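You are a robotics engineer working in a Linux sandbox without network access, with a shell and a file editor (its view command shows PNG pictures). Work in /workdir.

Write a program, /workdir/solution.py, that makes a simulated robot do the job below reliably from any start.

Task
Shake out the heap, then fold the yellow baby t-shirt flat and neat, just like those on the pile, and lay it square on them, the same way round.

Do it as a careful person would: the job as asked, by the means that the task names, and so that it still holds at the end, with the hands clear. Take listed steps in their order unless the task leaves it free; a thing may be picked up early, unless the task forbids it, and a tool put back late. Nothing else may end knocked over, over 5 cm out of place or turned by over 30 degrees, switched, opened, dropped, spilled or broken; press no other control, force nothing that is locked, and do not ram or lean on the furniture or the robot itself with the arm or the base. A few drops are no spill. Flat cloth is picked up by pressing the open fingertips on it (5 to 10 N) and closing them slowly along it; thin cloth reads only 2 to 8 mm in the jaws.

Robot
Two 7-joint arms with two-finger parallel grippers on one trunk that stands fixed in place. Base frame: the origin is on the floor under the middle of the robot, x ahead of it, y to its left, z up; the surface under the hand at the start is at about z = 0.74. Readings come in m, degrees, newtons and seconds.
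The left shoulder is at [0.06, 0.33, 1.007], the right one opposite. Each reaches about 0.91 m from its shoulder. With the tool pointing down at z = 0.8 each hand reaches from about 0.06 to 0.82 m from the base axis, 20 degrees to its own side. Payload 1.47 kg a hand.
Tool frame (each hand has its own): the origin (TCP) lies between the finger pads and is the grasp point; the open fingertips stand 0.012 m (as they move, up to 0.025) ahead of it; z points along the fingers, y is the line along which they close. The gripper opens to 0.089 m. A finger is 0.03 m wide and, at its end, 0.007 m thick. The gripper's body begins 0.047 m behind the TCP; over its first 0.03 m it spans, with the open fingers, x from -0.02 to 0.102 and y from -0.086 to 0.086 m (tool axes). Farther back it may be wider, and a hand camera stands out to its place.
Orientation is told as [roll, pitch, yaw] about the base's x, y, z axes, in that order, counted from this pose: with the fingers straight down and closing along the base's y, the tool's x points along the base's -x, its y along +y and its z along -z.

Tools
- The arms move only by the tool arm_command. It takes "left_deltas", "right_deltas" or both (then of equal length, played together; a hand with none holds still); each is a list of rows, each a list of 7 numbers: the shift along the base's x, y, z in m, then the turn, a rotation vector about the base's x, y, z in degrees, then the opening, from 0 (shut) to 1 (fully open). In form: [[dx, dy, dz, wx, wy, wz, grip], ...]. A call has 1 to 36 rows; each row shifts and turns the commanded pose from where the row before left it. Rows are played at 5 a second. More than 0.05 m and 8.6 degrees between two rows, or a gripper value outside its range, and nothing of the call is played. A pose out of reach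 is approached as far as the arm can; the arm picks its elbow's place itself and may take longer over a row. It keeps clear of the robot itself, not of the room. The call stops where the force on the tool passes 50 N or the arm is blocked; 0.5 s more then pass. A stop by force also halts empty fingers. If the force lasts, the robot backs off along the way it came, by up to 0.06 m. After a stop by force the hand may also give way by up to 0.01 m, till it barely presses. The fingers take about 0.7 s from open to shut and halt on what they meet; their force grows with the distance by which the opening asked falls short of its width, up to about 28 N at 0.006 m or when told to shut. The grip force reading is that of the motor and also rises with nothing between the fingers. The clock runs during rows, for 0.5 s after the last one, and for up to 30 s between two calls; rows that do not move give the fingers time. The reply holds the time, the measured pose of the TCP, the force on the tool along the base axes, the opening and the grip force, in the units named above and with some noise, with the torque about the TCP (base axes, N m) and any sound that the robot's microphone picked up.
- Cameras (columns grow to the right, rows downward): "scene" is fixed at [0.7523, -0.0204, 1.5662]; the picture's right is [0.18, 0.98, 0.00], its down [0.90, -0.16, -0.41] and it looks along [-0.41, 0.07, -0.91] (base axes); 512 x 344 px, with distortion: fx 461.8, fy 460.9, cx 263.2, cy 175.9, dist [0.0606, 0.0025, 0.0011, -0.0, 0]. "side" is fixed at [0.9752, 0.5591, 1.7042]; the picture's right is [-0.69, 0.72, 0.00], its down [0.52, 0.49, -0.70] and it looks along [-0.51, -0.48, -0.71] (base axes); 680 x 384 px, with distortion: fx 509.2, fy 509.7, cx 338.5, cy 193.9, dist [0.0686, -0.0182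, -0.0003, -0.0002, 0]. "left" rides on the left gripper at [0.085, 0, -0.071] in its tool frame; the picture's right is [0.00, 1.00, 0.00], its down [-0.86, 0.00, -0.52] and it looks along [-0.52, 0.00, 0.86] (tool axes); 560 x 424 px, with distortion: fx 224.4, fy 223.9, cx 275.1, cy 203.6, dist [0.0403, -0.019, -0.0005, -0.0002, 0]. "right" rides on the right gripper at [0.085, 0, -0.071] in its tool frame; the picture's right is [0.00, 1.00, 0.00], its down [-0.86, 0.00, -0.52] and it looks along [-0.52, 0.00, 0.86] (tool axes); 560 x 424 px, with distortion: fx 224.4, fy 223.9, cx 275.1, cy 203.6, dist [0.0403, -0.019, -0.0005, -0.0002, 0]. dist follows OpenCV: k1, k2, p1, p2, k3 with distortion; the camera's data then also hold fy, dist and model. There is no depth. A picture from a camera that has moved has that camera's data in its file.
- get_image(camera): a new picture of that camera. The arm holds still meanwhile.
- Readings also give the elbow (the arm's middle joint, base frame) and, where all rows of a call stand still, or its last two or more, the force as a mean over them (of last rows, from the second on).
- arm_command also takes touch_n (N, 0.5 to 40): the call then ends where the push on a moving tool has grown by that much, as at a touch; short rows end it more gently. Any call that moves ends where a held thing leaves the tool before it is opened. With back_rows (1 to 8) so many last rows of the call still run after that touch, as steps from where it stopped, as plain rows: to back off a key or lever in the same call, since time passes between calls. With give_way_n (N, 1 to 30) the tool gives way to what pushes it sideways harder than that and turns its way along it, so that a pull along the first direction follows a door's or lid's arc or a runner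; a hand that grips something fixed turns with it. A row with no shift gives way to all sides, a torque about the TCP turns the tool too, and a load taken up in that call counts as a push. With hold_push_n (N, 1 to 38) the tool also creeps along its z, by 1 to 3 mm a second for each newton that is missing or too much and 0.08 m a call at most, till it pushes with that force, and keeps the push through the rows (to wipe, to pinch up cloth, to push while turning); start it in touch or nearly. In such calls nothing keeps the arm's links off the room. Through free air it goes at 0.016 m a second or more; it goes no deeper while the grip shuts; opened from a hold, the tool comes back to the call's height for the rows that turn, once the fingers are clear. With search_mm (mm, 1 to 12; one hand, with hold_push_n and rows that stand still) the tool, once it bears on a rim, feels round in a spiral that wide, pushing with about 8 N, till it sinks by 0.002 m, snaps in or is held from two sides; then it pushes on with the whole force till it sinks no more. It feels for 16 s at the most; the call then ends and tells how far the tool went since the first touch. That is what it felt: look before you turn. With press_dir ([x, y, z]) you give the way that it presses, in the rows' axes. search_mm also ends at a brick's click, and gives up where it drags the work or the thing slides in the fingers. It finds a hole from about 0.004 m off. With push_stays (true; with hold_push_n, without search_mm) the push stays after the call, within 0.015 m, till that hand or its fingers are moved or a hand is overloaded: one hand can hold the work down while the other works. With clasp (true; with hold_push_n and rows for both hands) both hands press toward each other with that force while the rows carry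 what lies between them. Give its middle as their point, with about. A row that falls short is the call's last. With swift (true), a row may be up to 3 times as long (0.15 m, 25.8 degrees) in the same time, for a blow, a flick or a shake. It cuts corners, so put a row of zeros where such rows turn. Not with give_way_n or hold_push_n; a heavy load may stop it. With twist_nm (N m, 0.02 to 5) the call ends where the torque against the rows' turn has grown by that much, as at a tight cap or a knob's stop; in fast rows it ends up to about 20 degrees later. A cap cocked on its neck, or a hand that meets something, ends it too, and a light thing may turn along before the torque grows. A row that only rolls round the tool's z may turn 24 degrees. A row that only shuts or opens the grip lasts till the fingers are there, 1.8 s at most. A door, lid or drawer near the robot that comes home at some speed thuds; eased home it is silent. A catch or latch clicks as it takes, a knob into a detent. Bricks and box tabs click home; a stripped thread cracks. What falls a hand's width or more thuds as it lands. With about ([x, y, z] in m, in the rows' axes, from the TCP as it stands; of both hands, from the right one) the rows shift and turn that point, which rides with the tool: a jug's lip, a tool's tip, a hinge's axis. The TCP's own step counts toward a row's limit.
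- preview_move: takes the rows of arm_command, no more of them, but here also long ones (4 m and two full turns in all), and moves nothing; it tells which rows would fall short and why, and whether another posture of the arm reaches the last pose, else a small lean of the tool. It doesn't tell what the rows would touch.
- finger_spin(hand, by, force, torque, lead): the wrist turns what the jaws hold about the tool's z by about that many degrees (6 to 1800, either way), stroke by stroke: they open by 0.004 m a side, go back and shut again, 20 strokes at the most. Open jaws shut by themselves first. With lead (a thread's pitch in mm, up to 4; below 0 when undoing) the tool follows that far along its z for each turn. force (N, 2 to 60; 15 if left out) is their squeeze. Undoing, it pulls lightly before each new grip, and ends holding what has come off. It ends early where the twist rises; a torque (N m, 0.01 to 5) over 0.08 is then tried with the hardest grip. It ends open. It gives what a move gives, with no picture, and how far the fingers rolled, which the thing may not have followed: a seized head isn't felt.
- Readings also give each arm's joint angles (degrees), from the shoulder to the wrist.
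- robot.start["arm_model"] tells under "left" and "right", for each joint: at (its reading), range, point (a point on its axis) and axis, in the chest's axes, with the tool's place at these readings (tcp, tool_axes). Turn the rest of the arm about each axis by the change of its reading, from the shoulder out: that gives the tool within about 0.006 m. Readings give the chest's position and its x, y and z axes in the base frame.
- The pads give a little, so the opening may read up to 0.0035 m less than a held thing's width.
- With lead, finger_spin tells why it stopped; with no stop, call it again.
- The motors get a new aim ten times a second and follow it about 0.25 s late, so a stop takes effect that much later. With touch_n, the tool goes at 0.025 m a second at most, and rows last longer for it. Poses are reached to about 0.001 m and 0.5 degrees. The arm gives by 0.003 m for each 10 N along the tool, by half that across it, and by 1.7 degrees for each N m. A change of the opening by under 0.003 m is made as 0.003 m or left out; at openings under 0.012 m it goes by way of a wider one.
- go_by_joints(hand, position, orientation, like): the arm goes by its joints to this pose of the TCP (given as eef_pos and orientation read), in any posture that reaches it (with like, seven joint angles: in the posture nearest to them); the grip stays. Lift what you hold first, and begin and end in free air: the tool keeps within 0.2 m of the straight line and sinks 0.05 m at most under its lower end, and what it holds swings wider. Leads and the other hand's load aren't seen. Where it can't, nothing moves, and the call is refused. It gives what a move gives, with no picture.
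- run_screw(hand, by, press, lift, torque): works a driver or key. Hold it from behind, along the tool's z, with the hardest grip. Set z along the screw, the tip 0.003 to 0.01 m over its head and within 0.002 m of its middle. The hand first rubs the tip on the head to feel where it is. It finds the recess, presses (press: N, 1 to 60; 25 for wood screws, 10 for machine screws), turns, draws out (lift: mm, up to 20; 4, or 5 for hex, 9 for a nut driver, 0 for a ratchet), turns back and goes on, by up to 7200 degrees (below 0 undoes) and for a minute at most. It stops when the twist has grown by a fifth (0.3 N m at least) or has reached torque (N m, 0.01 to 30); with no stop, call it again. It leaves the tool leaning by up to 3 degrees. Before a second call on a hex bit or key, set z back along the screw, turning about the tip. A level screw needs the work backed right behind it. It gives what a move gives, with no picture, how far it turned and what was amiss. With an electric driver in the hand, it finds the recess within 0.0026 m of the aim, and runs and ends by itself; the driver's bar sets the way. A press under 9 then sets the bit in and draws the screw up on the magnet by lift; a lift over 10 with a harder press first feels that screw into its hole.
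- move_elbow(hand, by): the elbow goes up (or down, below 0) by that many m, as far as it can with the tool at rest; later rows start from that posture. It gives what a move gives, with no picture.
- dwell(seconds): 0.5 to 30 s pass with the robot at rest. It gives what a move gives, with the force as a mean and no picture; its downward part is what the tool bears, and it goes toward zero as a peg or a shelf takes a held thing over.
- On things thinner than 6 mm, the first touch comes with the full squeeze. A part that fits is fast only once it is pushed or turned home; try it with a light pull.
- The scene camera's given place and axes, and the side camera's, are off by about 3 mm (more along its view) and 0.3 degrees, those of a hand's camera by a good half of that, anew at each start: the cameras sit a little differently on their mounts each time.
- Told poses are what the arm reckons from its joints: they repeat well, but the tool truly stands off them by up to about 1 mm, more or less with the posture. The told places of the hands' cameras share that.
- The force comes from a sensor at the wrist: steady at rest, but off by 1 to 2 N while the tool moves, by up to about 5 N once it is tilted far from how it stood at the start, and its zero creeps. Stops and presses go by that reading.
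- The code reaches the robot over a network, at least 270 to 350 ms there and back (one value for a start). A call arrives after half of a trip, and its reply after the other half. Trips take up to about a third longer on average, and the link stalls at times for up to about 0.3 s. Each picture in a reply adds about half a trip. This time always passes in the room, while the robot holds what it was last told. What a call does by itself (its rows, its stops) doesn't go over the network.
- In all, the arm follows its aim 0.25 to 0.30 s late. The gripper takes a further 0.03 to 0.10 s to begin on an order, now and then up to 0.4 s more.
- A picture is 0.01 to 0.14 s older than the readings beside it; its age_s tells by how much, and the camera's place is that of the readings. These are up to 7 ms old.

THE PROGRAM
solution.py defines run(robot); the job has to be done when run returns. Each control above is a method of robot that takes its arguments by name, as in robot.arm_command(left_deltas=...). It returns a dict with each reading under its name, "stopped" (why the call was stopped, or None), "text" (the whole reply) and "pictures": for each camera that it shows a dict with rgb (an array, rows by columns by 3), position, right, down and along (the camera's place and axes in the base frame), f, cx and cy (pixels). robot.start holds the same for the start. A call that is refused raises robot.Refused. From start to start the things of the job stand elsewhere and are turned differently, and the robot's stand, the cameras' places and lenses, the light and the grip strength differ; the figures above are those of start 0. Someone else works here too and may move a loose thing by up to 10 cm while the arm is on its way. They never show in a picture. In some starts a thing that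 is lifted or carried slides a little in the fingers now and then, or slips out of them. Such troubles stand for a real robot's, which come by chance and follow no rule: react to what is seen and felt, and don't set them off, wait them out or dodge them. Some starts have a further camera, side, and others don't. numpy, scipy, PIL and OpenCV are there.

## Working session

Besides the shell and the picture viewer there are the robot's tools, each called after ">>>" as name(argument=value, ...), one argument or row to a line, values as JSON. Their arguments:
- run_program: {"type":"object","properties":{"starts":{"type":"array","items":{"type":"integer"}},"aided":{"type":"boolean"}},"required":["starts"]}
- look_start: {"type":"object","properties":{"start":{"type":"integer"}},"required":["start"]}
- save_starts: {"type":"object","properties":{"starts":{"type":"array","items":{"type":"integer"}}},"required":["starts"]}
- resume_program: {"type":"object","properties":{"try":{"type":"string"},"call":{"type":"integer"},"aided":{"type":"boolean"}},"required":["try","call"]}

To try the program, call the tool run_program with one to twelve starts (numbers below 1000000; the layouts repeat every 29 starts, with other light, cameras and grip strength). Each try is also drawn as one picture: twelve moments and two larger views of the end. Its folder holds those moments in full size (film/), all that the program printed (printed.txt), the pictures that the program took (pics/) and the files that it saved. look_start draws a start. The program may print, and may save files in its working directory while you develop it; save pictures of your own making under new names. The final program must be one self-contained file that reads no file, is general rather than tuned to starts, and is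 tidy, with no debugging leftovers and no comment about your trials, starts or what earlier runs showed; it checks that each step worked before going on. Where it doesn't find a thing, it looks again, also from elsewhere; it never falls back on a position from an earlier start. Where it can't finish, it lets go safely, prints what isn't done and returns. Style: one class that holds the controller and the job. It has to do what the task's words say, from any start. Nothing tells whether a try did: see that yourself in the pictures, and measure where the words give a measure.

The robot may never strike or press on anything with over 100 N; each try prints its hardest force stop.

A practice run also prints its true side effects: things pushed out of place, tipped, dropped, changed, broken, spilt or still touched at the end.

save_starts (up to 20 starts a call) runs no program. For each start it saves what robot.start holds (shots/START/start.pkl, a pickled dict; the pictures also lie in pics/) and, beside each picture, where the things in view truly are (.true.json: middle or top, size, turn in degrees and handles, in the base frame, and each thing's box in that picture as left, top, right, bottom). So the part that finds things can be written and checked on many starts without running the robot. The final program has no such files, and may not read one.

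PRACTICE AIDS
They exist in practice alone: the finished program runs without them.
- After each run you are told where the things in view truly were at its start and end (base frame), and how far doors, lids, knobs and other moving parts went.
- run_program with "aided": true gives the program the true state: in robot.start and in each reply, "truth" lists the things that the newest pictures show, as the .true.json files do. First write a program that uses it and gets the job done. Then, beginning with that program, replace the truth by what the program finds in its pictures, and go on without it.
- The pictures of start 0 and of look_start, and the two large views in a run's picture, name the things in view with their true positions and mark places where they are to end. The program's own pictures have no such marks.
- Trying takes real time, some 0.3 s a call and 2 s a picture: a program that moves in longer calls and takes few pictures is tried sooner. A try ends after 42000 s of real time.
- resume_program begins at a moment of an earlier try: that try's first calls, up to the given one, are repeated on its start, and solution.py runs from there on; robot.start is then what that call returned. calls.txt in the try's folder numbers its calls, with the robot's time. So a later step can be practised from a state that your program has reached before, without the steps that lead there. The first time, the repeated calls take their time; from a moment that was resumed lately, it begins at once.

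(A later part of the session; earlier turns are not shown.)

View /workdir/viz/b.jpg

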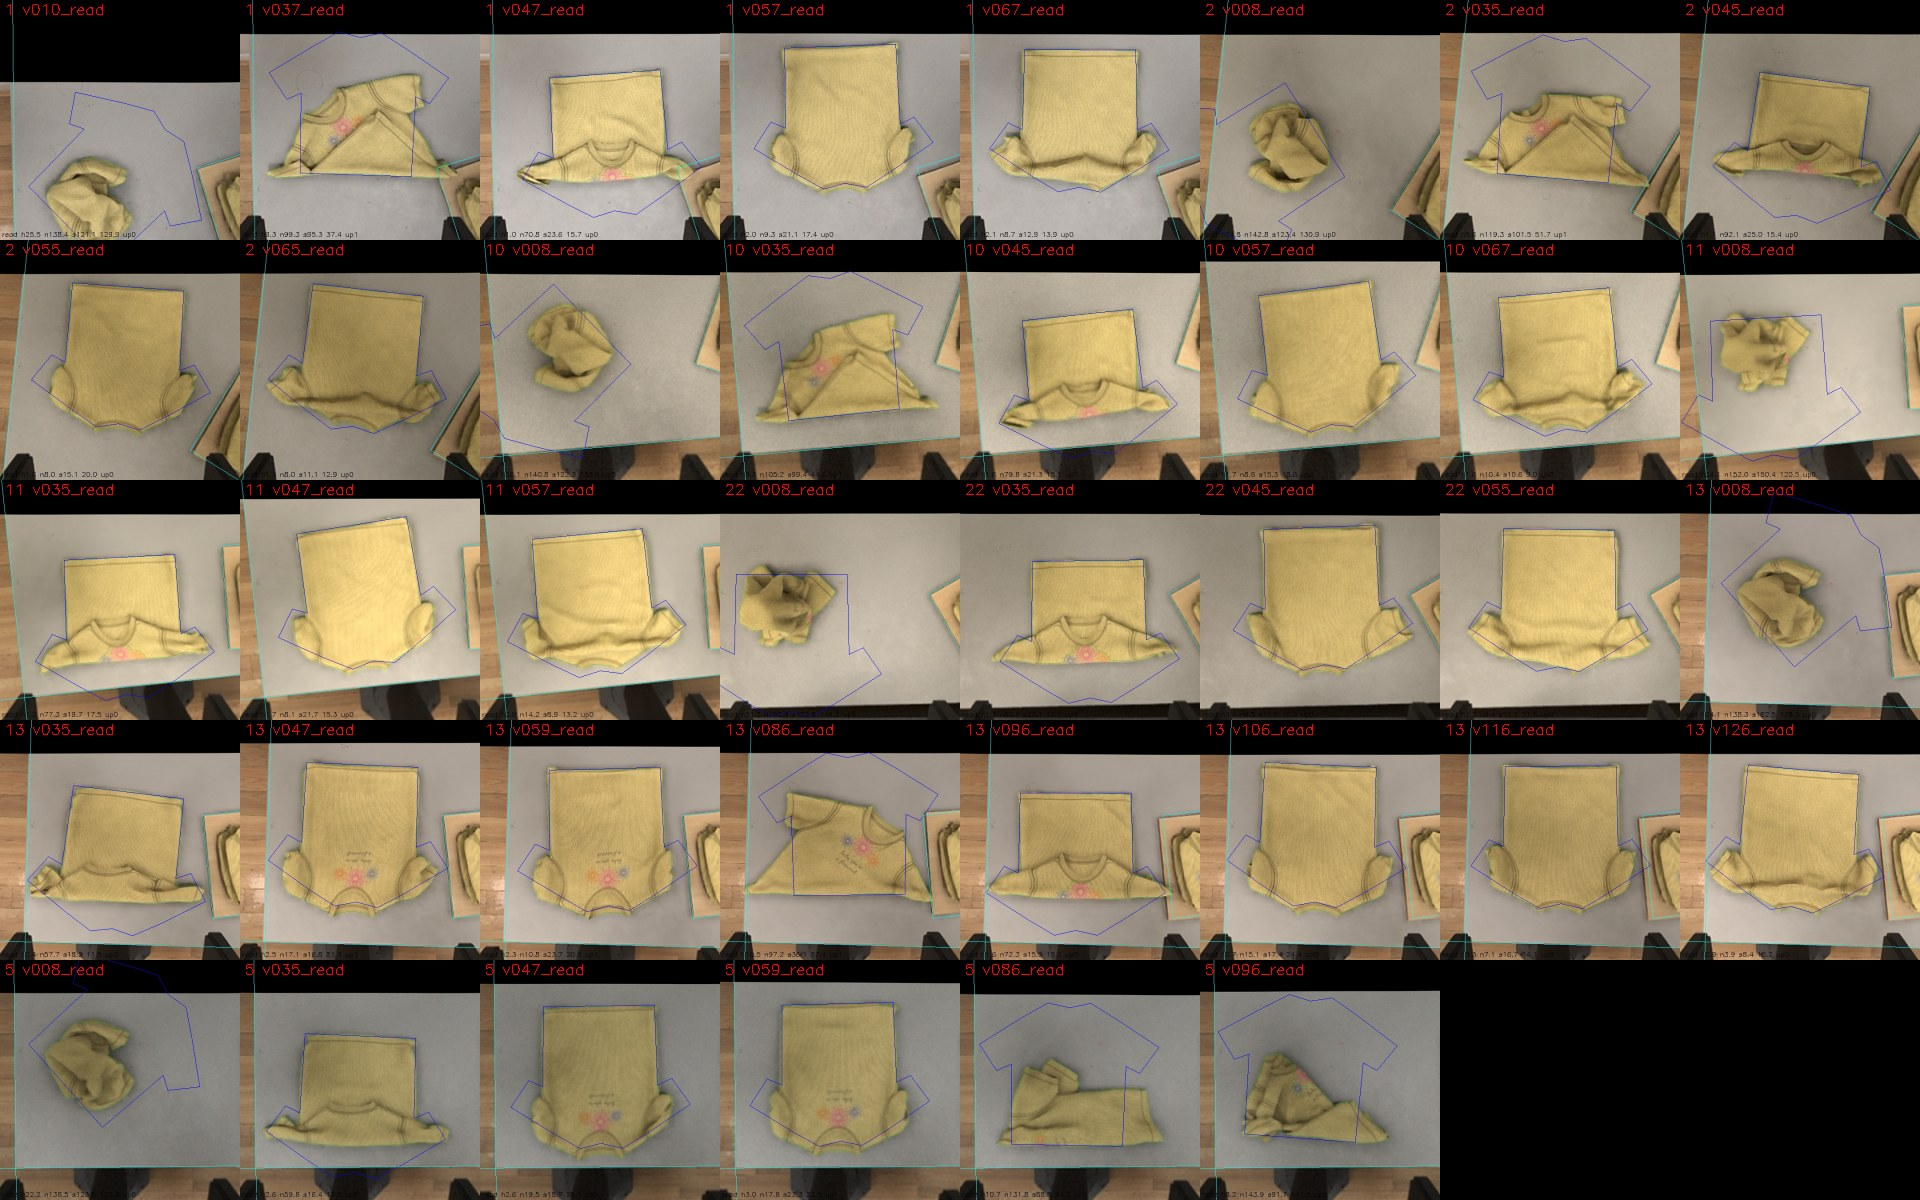

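View /workdir/viz/a.jpg

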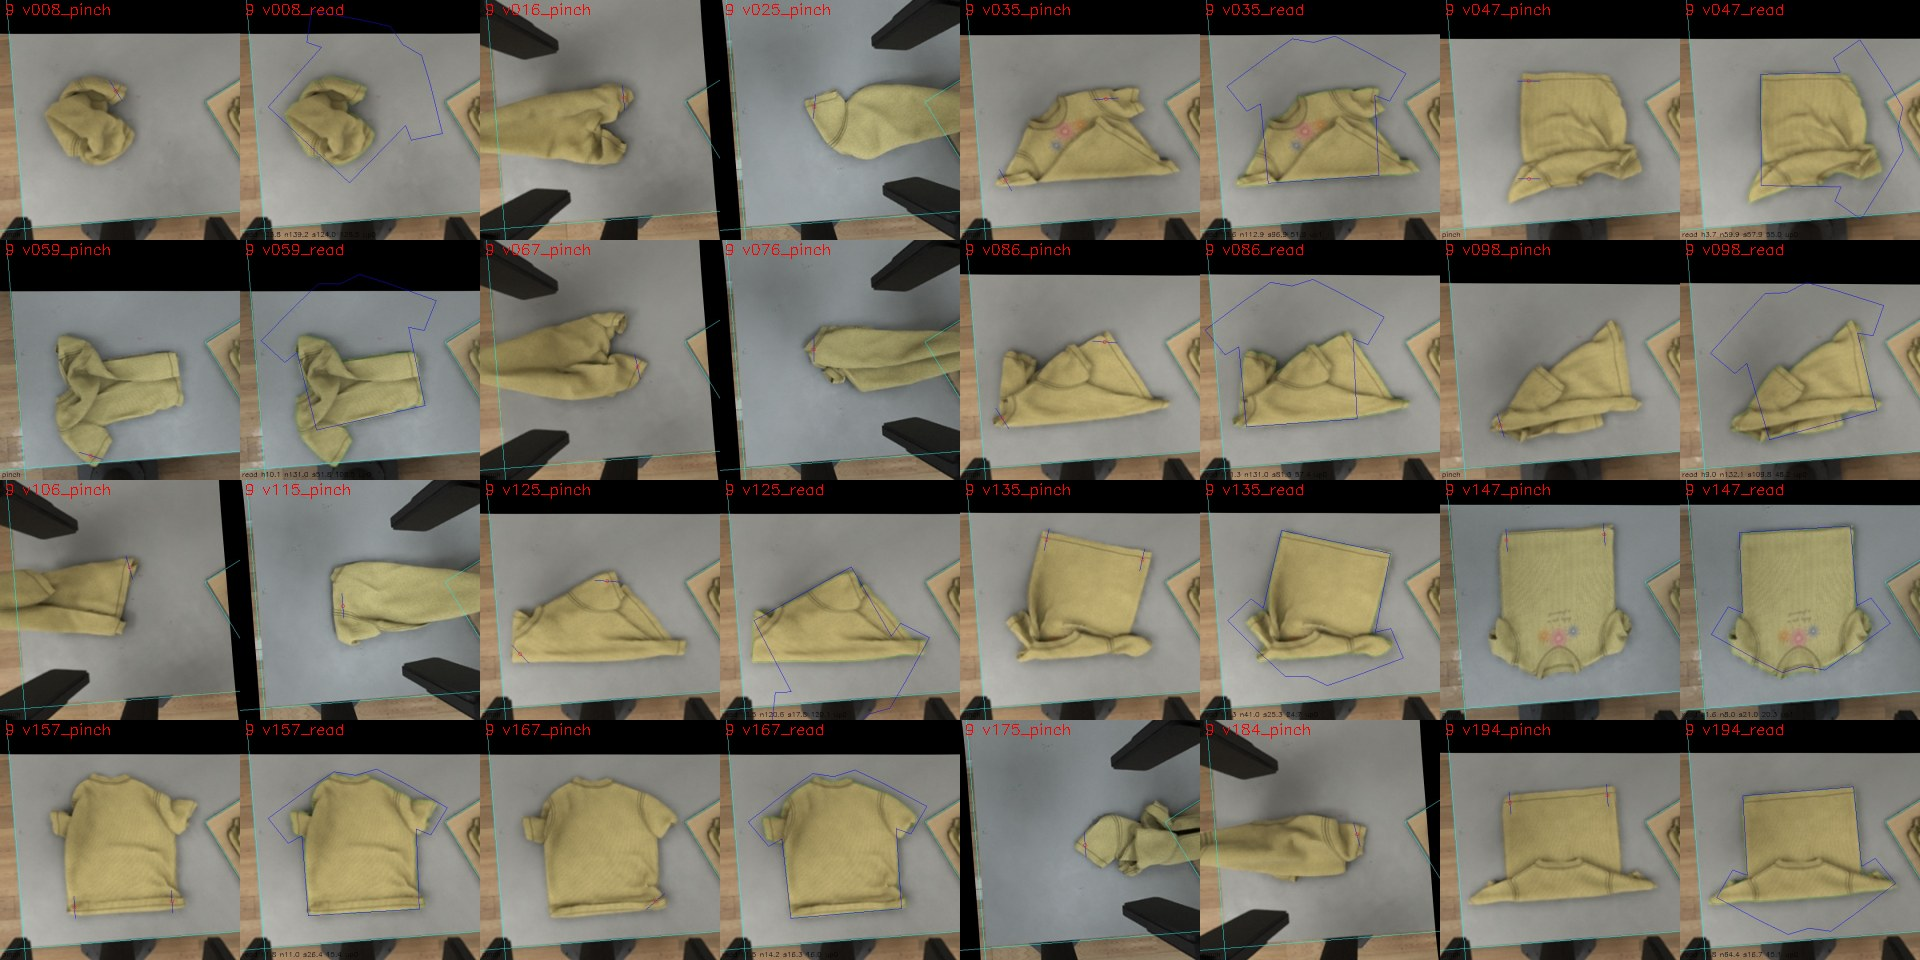

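```bash
cd /workdir; ls; ls dev runs | head -120; wc -l dev/*.py; cat dev/core.py
```

```text
__pycache__
dev
pics
runs
shots
solution.py
start0
viz
dev:
__pycache__
base.py
col.py
core.py
exp.py
geo.py
hooks.py
mk.sh
mont.py
o.py
show.py
t1.py

runs:
002_start1
004_start0
005_start0
006_start0
006_start1
006_start4
007_start4
008_start0
008_start1
008_start10
008_start11
008_start12
008_start13
008_start19
008_start2
008_start22
008_start3
008_start5
008_start9
  107 dev/base.py
   22 dev/col.py
  553 dev/core.py
    9 dev/exp.py
   27 dev/geo.py
   65 dev/hooks.py
   11 dev/mont.py
   14 dev/o.py
   11 dev/show.py
   16 dev/t1.py
  835 total
"""Shake out a t-shirt, fold it like those on the pile and lay it on them."""
import cv2
import numpy as np
from scipy import ndimage, optimize
from scipy.spatial.transform import Rotation

TABLE_Z = 0.74
CLOTH_Z = 0.744
SHOULDER = {"left": np.array([0.06, 0.33, 1.007]), "right": np.array([0.06, -0.33, 1.007])}
SIDE = {"left": 1, "right": -1}
OTHER = {"left": "right", "right": "left"}
FINGERS_DOWN = np.diag([-1.0, 1.0, -1.0])
CAMERA_AT = np.array([0.085, 0.0, -0.071])
FULL_GAP = 0.089

# Top view of the table: cell [i, j] lies at GRID_ORIGIN + CELL * (i, j).
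CELL = 0.002
GRID_ORIGIN = np.array([0.10, -0.75])
GRID = GRID_ORIGIN + CELL * np.stack(np.mgrid[:420, :720], axis=-1)

# One half of the flat shirt: (from the hem towards the neck, from the middle outwards).
HEM = (0.0, 0.125)
ARMPIT = (0.180, 0.129)
CUFF_LOW = (0.165, 0.161)
CUFF_TOP = (0.224, 0.202)
SEAM_TOP = (0.285, 0.107)
COLLAR = (0.320, 0.048)
NAPE = (0.309, 0.0)


class ShirtFolder:
    """Controller and job. A hand's pose is [x, y, z, yaw, tilt about x, tilt about y, grip]."""

    def __init__(self, robot):
        self.robot = robot
        self.state = robot.start
        self.yaw, self.grip, self.holding = {}, {}, set()
        for hand, side in SIDE.items():
            heading = self.angle(self.position(hand) - SHOULDER[hand])
            self.yaw[hand] = heading + side * (180 + self.state[hand + "_joint angles"][6])
            self.grip[hand] = min(1.0, self.state[hand + "_finger_gap"] / FULL_GAP)
        self.edges = []
        self.board = None
        self.spot = np.array([0.5, 0.0])
        self.ahead = np.array([1.0, 0.0])

    # ---------------------------------------------------------------- geometry

    @staticmethod
    def angle(vector):
        return float(np.degrees(np.arctan2(vector[1], vector[0])))

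    @staticmethod
    def heading(degrees):
        return np.array([np.cos(np.radians(degrees)), np.sin(np.radians(degrees))])

    @staticmethod
    def unit(vector):
        return vector / max(np.linalg.norm(vector), 1e-9)

    @staticmethod
    def left_of(vector):
        return np.array([-vector[1], vector[0]])

    @staticmethod
    def axes(yaw, tilt):
        lean = Rotation.from_rotvec([tilt[0], tilt[1], 0], degrees=True)
        return (lean * Rotation.from_euler("z", yaw, degrees=True)).as_matrix() @ FINGERS_DOWN

    def lean(self, direction, degrees):
        """The tilt that swings the fingertips towards a level direction."""
        return -self.left_of(self.unit(direction[:2])) * degrees

    def stretch_of_arm(self, hand, point, tilt):
        """Distance from shoulder to wrist; the arm is straight at 0.649 m."""
        along = self.axes(0, tilt)[:, 2]
        offset = point - 0.247 * along - SHOULDER[hand]
        depth = offset @ along
        return np.hypot(depth, np.linalg.norm(offset - depth * along) - 0.076)

    def tilt_to_reach(self, hand, point, direction=None, limit=0.62):
        """The least tilt, outwards or along a given line, with which the hand gets to a point."""
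        outwards = (point - SHOULDER[hand])[:2]
        direction = outwards if direction is None else direction * np.sign(direction @ outwards)
        tilts = [self.lean(direction, degrees) for degrees in range(0, 72, 2)]
        return min(tilts, key=lambda tilt: max(self.stretch_of_arm(hand, point, tilt), limit))

    def yaw_for(self, hand, point, camera_side, either_way=False):
        """The yaw within the wrist's range that puts the hand's camera on a given side."""
        middle = self.angle(point[:2] - SHOULDER[hand][:2]) + 180 * SIDE[hand]
        yaw = middle + (self.angle(camera_side) - middle) % 360 - 180
        if either_way and abs(yaw - middle) > 155:
            yaw -= 180 * np.sign(yaw - middle)
        return yaw

    def on_shirt(self, frame, points):
        """Shirt coordinates to table coordinates; a frame is [x, y, heading] of the hem's middle."""
        up = self.heading(frame[2])
        return frame[:2] + np.asarray(points) @ np.array([up, self.left_of(up)])

    # ------------------------------------------------------------------ motion

    def position(self, hand):
        return np.array(self.state[hand + "_eef_pos"])

    def pose(self, hand):
        turn = Rotation.from_euler("xyz", self.state[hand + "_orientation"], degrees=True)
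        up = turn.apply([0, 0, 1])
        tilt = self.unit(np.cross([0, 0, 1], up)) * np.degrees(np.arccos(np.clip(up[2], -1, 1)))
        yaw = (Rotation.from_rotvec(-tilt, degrees=True) * turn).as_rotvec(degrees=True)[2]
        yaw += 360 * round((self.yaw[hand] - yaw) / 360)
        return np.array([*self.position(hand), yaw, *tilt[:2], self.grip[hand]])

    def next_pose(self, hand, pose, at=None, by=None, yaw=None, tilt=None, grip=None, rows=1):
        pose = pose.copy()
        if at is not None:
            pose[:3] = at
        if by is not None:
            pose[:3] += by
        if yaw is not None:
            pose[3] = yaw
        if tilt is not None:
            pose[4:6] = self.tilt_to_reach(hand, pose[:3]) if isinstance(tilt, str) else tilt
        if grip is not None:
            pose[6] = grip
        return pose, rows

    def move(self, ways, step=0.045, **options):
        """Take one or both hands through their waypoints (arguments of next_pose) in step."""
        swift = step > 0.05
        paths = {hand: [self.pose(hand)] for hand in ways}
        for index in range(max(map(len, ways.values()))):
            goals, count = {}, 1
            for hand, way in ways.items():
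                last = paths[hand][-1]
                goals[hand], rows = self.next_pose(hand, last, **(way[index] if index < len(way) else {}))
                change = goals[hand] - last
                turn = abs(change[3]) + np.linalg.norm(change[4:6])
                count = max(count, rows, np.linalg.norm(change[:3]) / step, turn / (20 if swift else 8))
            for hand, path in paths.items():
                path.extend(np.linspace(path[-1], goals[hand], int(np.ceil(count - 1e-6)) + 1)[1:])
        if swift:
            options["swift"] = True
        for first in range(0, len(next(iter(paths.values()))) - 1, 36):
            for hand, path in paths.items():
                part = path[first:first + 37]
                options[hand + "_deltas"] = [self.row(a, b) for a, b in zip(part, part[1:])]
                self.yaw[hand], self.grip[hand] = part[-1][3], part[-1][6]
            self.state = self.robot.arm_command(**options)
            self.check_hold()
            if self.state["stopped"]:
                if "touch_n" in options:
                    return False
                raise RuntimeError("the arm was stopped: " + self.state["stopped"])
        return True

    def row(self, start, end):
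        turn = Rotation.from_matrix(self.axes(end[3], end[4:6]) @ self.axes(start[3], start[4:6]).T)
        return np.r_[end[:3] - start[:3], turn.as_rotvec(degrees=True), np.clip(end[6], 0, 1)].tolist()

    def check_hold(self):
        for hand in self.holding:
            if self.state[hand + "_finger_gap"] < 0.0012:
                raise RuntimeError(f"the {hand} hand holds no cloth")

    def parking(self, hand):
        """Waypoints up and out to the hand's own side."""
        here = self.position(hand)
        there = np.array([0.40, self.spot[1] + 0.34 * SIDE[hand], 1.02])
        way = [dict(at=[*here[:2], 0.90])] if here[2] < 0.86 else []
        return way + [dict(at=there, yaw=225 * SIDE[hand], tilt=(0, 0))]

    def pinch(self, grasps, push=7.0, top=CLOTH_Z):
        """Pinch up cloth. grasps: hand -> (point, side for the camera, gap); jaws close across that side."""
        over, down = {}, {}
        for hand, (point, camera_side, gap) in grasps.items():
            low = np.array([*point, top + 0.027])
            tilt = self.tilt_to_reach(hand, low + [0, 0, 0.03], camera_side, 0.64)
            slant = np.radians(np.linalg.norm(tilt))
            back = -self.axes(0, tilt)[:, 2]
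            low = np.array([*point, top + 0.015 * np.sin(slant)]) + 0.027 * back
            yaw = self.yaw_for(hand, low, camera_side, either_way=True)
            over[hand] = [dict(at=low + 0.09 * back, yaw=yaw, tilt=tilt, grip=gap / FULL_GAP)]
            down[hand] = [dict(at=low, rows=3)]
        for hand in SIDE:
            if hand not in grasps and hand not in self.holding:
                over[hand] = self.parking(hand)
        self.move(over, step=0.10)
        self.move(down)
        close = [dict(rows=3), dict(grip=0.2, rows=4), dict(grip=0.0)]
        self.move({hand: close for hand in grasps}, hold_push_n=push)
        self.holding |= set(grasps)
        self.check_hold()

    def release(self, hands, gap=0.04, away=None):
        """Open the jaws and draw the fingers up out of the cloth."""
        self.holding -= set(hands)
        self.move({hand: [dict(grip=gap / FULL_GAP, rows=2),
                          dict(by=[*(away[hand] if away else (0, 0)), 0.09], rows=3)] for hand in hands})

    # ------------------------------------------------------------------ vision

    @staticmethod
    def pixels(picture, points):
        offset = points - picture["position"]
        depth = np.maximum(offset @ picture["along"], 1e-3)
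        x, y = offset @ picture["right"] / depth, offset @ picture["down"] / depth
        k1, k2, p1, p2, k3 = picture.get("dist", np.zeros(5))
        r2 = np.minimum(x * x + y * y, 3.0)
        scale = 1 + r2 * (k1 + r2 * (k2 + r2 * k3))
        u = x * scale + 2 * p1 * x * y + p2 * (r2 + 2 * x * x)
        v = y * scale + p1 * (r2 + 2 * y * y) + 2 * p2 * x * y
        return picture["f"] * u + picture["cx"], picture.get("fy", picture["f"]) * v + picture["cy"]

    def top_view(self, picture, height=CLOTH_Z):
        """Sort what a hand camera shows above its fingertips by colour, on a level plane."""
        rgb = picture["rgb"][:int(picture["cy"] + 0.11 * picture["f"])]
        logs = np.log(cv2.GaussianBlur(rgb.astype(np.float32), (0, 0), 0.7) + 6)
        colour = np.dstack([logs[..., 0] - logs[..., 1], logs[..., 1] - logs[..., 2], logs[..., 1]])
        greys = colour[(abs(colour[..., 0]) < 0.25) & (abs(colour[..., 1]) < 0.25) & (colour[..., 2] > 4.2)]
        if len(greys) < 500:
            raise RuntimeError("the table is not in the picture")
        for radius in (0.12, 0.06, 0.04):
            grey = np.median(greys, axis=0)
            greys = greys[np.linalg.norm((greys - grey)[:, :2], axis=1) < radius]
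        u, v = self.pixels(picture, np.dstack([GRID, np.full(GRID.shape[:2], height)]))
        seen = (u > 1) & (u < rgb.shape[1] - 2) & (v > 1) & (v < rgb.shape[0] - 2)
        flat = cv2.remap(colour - grey, u.astype(np.float32), v.astype(np.float32), cv2.INTER_LINEAR)
        red, yellow, light = np.moveaxis(flat, 2, 0)
        cloth = seen & (yellow > 0.19) & (red < 0.38 * yellow) & (light > -1.3)
        cloth = ndimage.binary_opening(cloth, iterations=1)
        cloth = ndimage.binary_fill_holes(ndimage.binary_closing(cloth, iterations=2))
        return dict(seen=seen, cloth=cloth, red=red, yellow=yellow, light=light,
                    table=seen & (np.hypot(red, yellow) < 0.08) & (light > -0.6),
                    wood=seen & ~cloth & (red > 0.07) & (red > 0.42 * yellow),
                    pink=cloth & (red > 0.16) & (red > 1.1 * yellow))

    def look(self, hand, point, height=0.43, camera_side=None):
        """Bring a hand's camera over a point, the other hand out of the way, and take a picture."""
        camera_side = np.array([1.0, 0.0]) if camera_side is None else camera_side
        yaw, tilt = self.yaw_for(hand, point, camera_side), self.lean(camera_side, 14)
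        at = np.array([*point, TABLE_Z + height]) - self.axes(yaw, tilt) @ CAMERA_AT
        ways = {hand: [dict(at=at, yaw=yaw, tilt=tilt, grip=1.0)]}
        if OTHER[hand] not in self.holding:
            ways[OTHER[hand]] = self.parking(OTHER[hand])
        self.move({name: way + [dict(rows=1)] for name, way in ways.items()}, step=0.10)
        return self.robot.get_image(camera=hand)["pictures"][hand]

    @staticmethod
    def blobs(mask, least_area):
        labels, count = ndimage.label(mask)
        areas = np.bincount(labels.ravel())[1:] * CELL ** 2
        return [labels == index + 1 for index in np.argsort(-areas) if areas[index] >= least_area]

    @staticmethod
    def sample(field, points):
        return ndimage.map_coordinates(field, ((points - GRID_ORIGIN) / CELL).T, order=1, mode="nearest")

    @staticmethod
    def distance_field(mask):
        """Distance from the outline: negative inside, positive outside."""
        outside = ndimage.distance_transform_edt(~mask) - 0.5
        inside = ndimage.distance_transform_edt(mask) - 0.5
        return CELL * np.where(mask, -inside, outside)

    @staticmethod
    def along_line(corners, spacing=0.01):
        corners = np.asarray(corners, float)
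        return np.vstack([np.linspace(a, b, max(2, int(np.linalg.norm(b - a) / spacing)), endpoint=False)
                          for a, b in zip(corners, corners[1:])] + [corners[-1:]])

    def nearer_hand(self, point):
        return min(SIDE, key=lambda hand: np.linalg.norm(point - SHOULDER[hand][:2]))

    # ------------------------------------------------------------------ survey

    def find_pile(self, view):
        """The yellow thing that has a rim of wood all round it."""
        for blob in self.blobs(view["cloth"], 0.012):
            rim = ndimage.binary_dilation(blob, iterations=5) & ~blob & view["seen"]
            if view["wood"][rim].mean() > 0.4 and view["pink"][blob].any():
                return blob
        return None

    def measure_pile(self, near):
        """Look straight down on the pile: its board, middle, heading and size."""
        for _ in range(3):
            picture = self.look(self.nearer_hand(near), near, 0.36)
            view = self.top_view(picture, TABLE_Z + 0.04)
            pile = self.find_pile(view)
            if pile is None:
                return False
            last, near = near, GRID[pile].mean(axis=0)
            if np.linalg.norm(near - last) < 0.035:
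                break
        low = self.top_view(picture, TABLE_Z + 0.009)
        stacks = self.blobs(ndimage.binary_opening(low["seen"] & ~low["table"], iterations=3), 0.02)
        if not stacks:
            return False
        stack = max(stacks, key=lambda blob: (blob & pile).sum())
        self.board = cv2.boxPoints(cv2.minAreaRect(GRID[stack].astype(np.float32) * 1000)) / 1000
        inner = ndimage.binary_erosion(pile, iterations=6)
        blue = GRID[inner & (view["yellow"] < 0.15) & (view["red"] < 0.1)]
        pink = GRID[inner & view["pink"]]
        if len(blue) == 0 or len(pink) == 0:
            return False
        rough = self.left_of(np.median(pink, axis=0) - np.median(blue, axis=0))
        up = max((self.unit(self.board[i] - self.board[i - 1]) for i in range(4)), key=lambda d: d @ rough)
        axes = np.array([up, self.left_of(up)])
        low_ends, high_ends = np.percentile(GRID[pile] @ axes.T, [0.3, 99.7], axis=0)
        self.pile = np.array([*((low_ends + high_ends) / 2 @ axes), self.angle(up)])
        self.pile_size = high_ends - low_ends
        return True

    def find_edges(self, views):
        """The table's straight edges, as (outward normal, offset)."""
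        border, normals = [], []
        for view in views:
            top = view["table"] | ndimage.binary_dilation(view["cloth"], iterations=6) | (self.room(GRID)[1] < 0.02)
            top = ndimage.binary_opening(ndimage.binary_closing(top, iterations=2), iterations=4)
            line = top & ~ndimage.binary_erosion(top) & ndimage.binary_erosion(view["seen"], iterations=8)
            slope = np.dstack(np.gradient(ndimage.gaussian_filter(top.astype(float), 3)))[line]
            border.append(GRID[line])
            normals.append(-slope / np.linalg.norm(slope, axis=1, keepdims=True).clip(1e-9))
        border, normals = np.vstack(border), np.vstack(normals)

        def best_line(degrees):
            normal = self.heading(degrees)
            facing = (normals @ normal > 0.95) & ((border - self.pile[:2]) @ normal > 0.08)
            offsets = np.sort(border[facing] @ normal)
            support = np.searchsorted(offsets, offsets + 0.005) - np.arange(len(offsets))
            return (support.max(), normal, offsets[support.argmax()] + 0.003) if len(offsets) else (0, normal, 0)

        lines = max(([best_line(turn + quarter) for quarter in (0, 90, 180, 270)] for turn in np.arange(-45, 45, 0.5)),
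                    key=lambda four: sum(line[0] for line in four))
        self.ahead = lines[0][1]
        self.edges = [(normal, offset) for support, normal, offset in lines if support * CELL > 0.12]

    def room(self, points):
        """How far points lie from the table's edges, and from the board."""
        edge = np.min([offset - points @ normal for normal, offset in self.edges] + [np.ones(points.shape[:-1])], axis=0)
        middle = self.board.mean(axis=0)
        sides = [(self.board[i] + self.board[i - 1]) / 2 - middle for i in range(2)]
        beyond = np.stack([abs((points - middle) @ self.unit(side)) - np.linalg.norm(side) for side in sides], -1)
        return edge, np.linalg.norm(beyond.clip(0), axis=-1) + beyond.max(axis=-1).clip(None, 0)

    def choose_spot(self):
        """The middle of the place where the shirt has most room within reach of both hands."""
        half = np.array([HEM, CUFF_LOW, CUFF_TOP, SEAM_TOP, COLLAR]) - [0.16, 0]
        outline = np.vstack([half * [a, b] for a in (1, -1) for b in (1, -1)])
        spots = GRID[100:280:3, 250:550:3].reshape(-1, 2)
        edge, board = self.room(spots[:, None] + outline @ np.array([self.ahead, self.left_of(self.ahead)]))
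        cost = ((0.035 - edge.min(axis=1)).clip(0) ** 2 + (0.035 - board.min(axis=1)).clip(0) ** 2) * 100
        cost += 0.3 * np.linalg.norm(spots - [0.47, 0.0], axis=1)
        self.spot = spots[cost.argmin()]

    def survey(self):
        views = []
        for point in ([0.50, -0.15], [0.50, -0.35], [0.35, -0.15], [0.50, 0.25]):
            point = np.array(point)
            views.append(self.top_view(self.look(self.nearer_hand(point), point, 0.48)))
            pile = self.find_pile(views[-1])
            if pile is not None and self.measure_pile(GRID[pile].mean(axis=0) * 0.92 + point * 0.08):
                break
        else:
            raise RuntimeError("the pile was not found")
        point = np.array([0.42, self.pile[1] + 0.4])
        views.append(self.top_view(self.look(self.nearer_hand(point), point, 0.48)))
        self.find_edges(views)
        self.choose_spot()

    def shirt_in(self, view):
        """The largest yellow thing that is not the pile."""
        loose = view["cloth"] & (self.room(GRID)[1] > 0)
        blobs = self.blobs(ndimage.binary_opening(loose, iterations=2), 0.004)
        if not blobs:
            return None
        return loose & ndimage.binary_dilation(blobs[0], iterations=4)

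    def find_shirt(self, near=None, height=0.43):
        """Look until the whole shirt is in view; returns its mask and the view."""
        point = self.spot if near is None else near
        elsewhere = [self.spot + shift for shift in ([0, 0.2], [0.15, 0], [-0.1, 0], [0, -0.2])]
        for attempt in range(6):
            view = self.top_view(self.look(self.nearer_hand(point), point, height))
            shirt = self.shirt_in(view)
            if shirt is None:
                point, height = elsewhere[attempt % 4], 0.5
                continue
            if view["seen"][ndimage.binary_dilation(shirt, iterations=4)].all() or attempt >= 2:
                return shirt, view
            point, height = (GRID[shirt].min(axis=0) + GRID[shirt].max(axis=0)) / 2, min(height + 0.05, 0.52)
        raise RuntimeError("the shirt was not found")

    # --------------------------------------------------------------- unfolding

    def misfit(self, field, frame, corners):
        """Signed distances of a line of the flat shirt from the outline that is seen."""
        return self.sample(field, self.on_shirt(frame, self.along_line(corners)))

    def fit_hem(self, field):
        """The frame in which the shirt's lower part best fits the outline, and the mean misfit."""
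        lower = [(0.13, 0.128), HEM, (0.0, -HEM[1]), (0.13, -0.128)]
        line = self.along_line(lower)
        inner = np.array([(u, v) for u in (0.03, 0.08, 0.13) for v in (-0.1, -0.05, 0, 0.05, 0.1)])
        border = GRID[(field > -CELL) & (field < 0)][::2]
        trials = []
        for degrees in range(0, 360, 4):
            turned = [self.on_shirt(np.array([0, 0, degrees]), points) for points in (line, inner)]
            on, within = [self.sample(field, (border[:, None] + points).reshape(-1, 2)).reshape(len(border), -1)
                          for points in turned]
            cost = abs(on).clip(0, 0.025).mean(axis=1) + (within + 0.01).clip(0, 0.025).mean(axis=1)
            trials.append((cost.min(), *border[cost.argmin()], degrees))
        frame = optimize.least_squares(lambda frame: self.misfit(field, frame, lower), min(trials)[1:],
                                       loss="soft_l1", f_scale=0.003, x_scale=[0.01, 0.01, 3]).x
        return frame, abs(self.misfit(field, frame, lower)).mean()

    def tip(self, shirt, direction):
        """A grasp on the outermost end of the cloth in a direction, and the way that end points."""
        points = GRID[shirt]
        reach = points @ direction
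        end = points[reach > reach.max() - 0.003].mean(axis=0)
        distance = np.linalg.norm(points - end, axis=1)
        outwards = self.unit(end - points[distance < 0.05].mean(axis=0))
        return end - 0.02 * outwards, self.unit(outwards + direction)

    def shake(self, strokes=2):
        stroke = [dict(by=[0, 0, -0.09]), {}, dict(by=[0, 0, 0.09]), {}]
        self.move({hand: stroke * strokes for hand in self.holding}, step=0.12)

    def hang_and_trail(self, hand):
        """Shake the cloth out from one hand, then trail it over the table towards that hand's side."""
        side = self.left_of(self.ahead) * SIDE[hand]
        start = self.spot - 0.12 * side
        here = self.position(hand)
        top = np.array([*self.spot, TABLE_Z + 0.54])
        self.move({hand: [dict(at=[*(here[:2] + self.spot) / 2, TABLE_Z + 0.25], tilt="reach"),
                          dict(at=top, tilt="reach", yaw=self.yaw_for(hand, top, side))],
                   OTHER[hand]: self.parking(OTHER[hand])[-1:]}, step=0.07)
        self.shake()
        self.move({hand: [dict(at=[*start, TABLE_Z + 0.46], tilt="reach"), {},
                          dict(at=[*(start + 0.17 * side), TABLE_Z + 0.27], tilt="reach"),
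                          dict(at=[*(start + 0.35 * side), TABLE_Z + 0.15], tilt=(0, 0))]})

    def take_far_end(self, hand):
        """With the free hand, pinch the end of the cloth that trails farthest from the holding one."""
        side = self.left_of(self.ahead) * SIDE[hand]
        view = self.top_view(self.look(hand, self.spot + 0.09 * side, 0.34, side))
        shirt = self.shirt_in(view)
        if shirt is None:
            raise RuntimeError("the trailing cloth was not found")
        point, outwards = self.tip(shirt, side)
        self.pinch({hand: (point, outwards, 0.055)})

    def between_hands(self, middle, height, width, across):
        """A waypoint for each hand that holds the cloth out level between them."""
        return {hand: dict(at=[*(middle + across * SIDE[hand] * width / 2), TABLE_Z + height], tilt="reach")
                for hand in SIDE}

    def move_both(self, waypoints, **options):
        return self.move({hand: [point[hand] for point in waypoints] for hand in SIDE}, **options)

    def spread(self, drop, end, direction, pull=1.5):
        """Lift the cloth in both hands, stretch and shake it, and draw it out flat to end at a point."""
        across = self.left_of(self.ahead)
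        left, right = self.position("left"), self.position("right")
        width = np.linalg.norm(left - right) - 0.02
        middle = (left + right)[:2] / 2
        top = self.between_hands(self.spot - 0.04 * self.ahead, drop + 0.15, width, across)
        for hand in SIDE:
            top[hand]["yaw"] = self.yaw_for(hand, np.array(top[hand]["at"]), across * SIDE[hand])
            top[hand]["yaw"] += 180 * round((self.pose(hand)[3] - top[hand]["yaw"]) / 180)
        first = self.between_hands((middle + self.spot) / 2, 0.17, width, self.unit((left - right)[:2]))
        self.move_both([first, top], step=0.06)
        self.move({hand: [dict(by=[*(across * SIDE[hand] * 0.09), 0])] for hand in SIDE}, touch_n=pull)
        width = np.linalg.norm(self.position("left") - self.position("right")) - 0.008
        self.shake()
        start = end - direction * (drop + 0.03)
        self.move_both([self.between_hands(start, drop + 0.06, width, across), {hand: {} for hand in SIDE},
                        self.between_hands(start + direction * 0.5 * drop, 0.55 * drop, width, across),
                        self.between_hands(end - direction * 0.04, 0.05, width, across),
                        self.between_hands(end, 0.033, width, across)])
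        self.release(SIDE, away={hand: across * SIDE[hand] * 0.015 for hand in SIDE})
        return [end + across * SIDE[hand] * width / 2 for hand in SIDE]

    def pinch_pair(self, first, second):
        """Pinch with both hands, each taking the grasp on its own side."""
        if (first[0] - second[0]) @ self.left_of(self.ahead) < 0:
            first, second = second, first
        self.pinch({"left": first, "right": second})

    def spread_by_ends(self):
        return self.spread(0.25, self.spot - 0.11 * self.ahead, -self.ahead, pull=2.0)

    def shake_out(self, shirt, turn):
        """From any heap, get hold of two far ends of the shirt and spread it by them."""
        points = GRID[shirt]
        outermost = points[np.linalg.norm(points - points.mean(axis=0), axis=1).argmax()]
        point, outwards = self.tip(shirt, self.heading(self.angle(outermost - points.mean(axis=0)) + turn))
        hand = self.nearer_hand(point)
        self.pinch({hand: (point, outwards, 0.055)})
        self.hang_and_trail(hand)
        self.take_far_end(OTHER[hand])
        self.release([hand], gap=0.07)
        self.hang_and_trail(OTHER[hand])
        self.take_far_end(hand)
        return self.spread_by_ends()

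    def take_sleeves(self, shirt, ends):
        """A shirt spread by a sleeve and a hem corner shows its other sleeve opposite that corner."""
        loose, outwards = self.tip(shirt, self.ahead)
        held = max(ends, key=lambda end: np.linalg.norm(end - loose))
        other, other_outwards = self.tip(shirt, self.unit(held - loose))
        self.pinch_pair((loose, outwards, 0.055), (other, other_outwards, 0.055))
        return self.spread_by_ends()

    def spread_by(self, frame, grasp, drop, turn_over):
        """Spread the shirt by a pair of points at its hem or its shoulders, on the same face or the other."""
        across = self.left_of(self.heading(frame[2]))
        self.pinch_pair(*[(self.on_shirt(frame, (grasp[0], grasp[1] * side)), across * side, 0.05) for side in (1, -1)])
        held = self.on_shirt(frame, (grasp[0], 0)) - self.on_shirt(frame, (0.16, 0))
        direction = self.ahead * np.sign(held @ self.ahead) * (-1 if turn_over else 1)
        self.spread(drop, self.spot + direction * (abs(grasp[0] - 0.16) - 0.005), direction)

    def read_shirt(self, shirt, view):
        """Fit the flat shirt to what is seen and tell which of its parts lie as they should."""
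        field = self.distance_field(shirt)
        frame, hem = self.fit_hem(field)
        top = [SEAM_TOP, COLLAR, NAPE]
        neck = np.mean([abs(self.misfit(field, frame, np.array(top) * [1, side])).mean() for side in (1, -1)])
        sleeve = [ARMPIT, CUFF_LOW, CUFF_TOP, SEAM_TOP]
        sleeves = {side: abs(self.misfit(field, frame, np.array(sleeve) * [1, side])).mean() for side in (1, -1)}
        return dict(frame=frame, hem=hem, neck=neck, sleeves=sleeves, field=field,
                    face_up=(view["pink"] & shirt).sum() * CELL ** 2 > 1e-4)

    def lay_flat(self):
        """Work on the shirt until its body lies flat and face down; returns its reading."""
        ends, stage = None, 0
        for attempt in range(12):
            shirt, view = self.find_shirt()
            seen = self.read_shirt(shirt, view)
            if seen["hem"] < 0.008 and seen["neck"] < 0.010:
                if not seen["face_up"]:
                    return seen
                self.spread_by(seen["frame"], (0.018, 0.11), 0.31, True)
            elif seen["hem"] < 0.008 and stage < 4:
                self.spread_by(seen["frame"], (0.018, 0.11), 0.31, False)
                stage = max(stage + 1, 3)
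            elif stage == 1:
                ends, stage = self.take_sleeves(shirt, ends), 2
            else:
                ends, stage = self.shake_out(shirt, 70 * attempt), 1
        raise RuntimeError("the shirt could not be laid flat")
```

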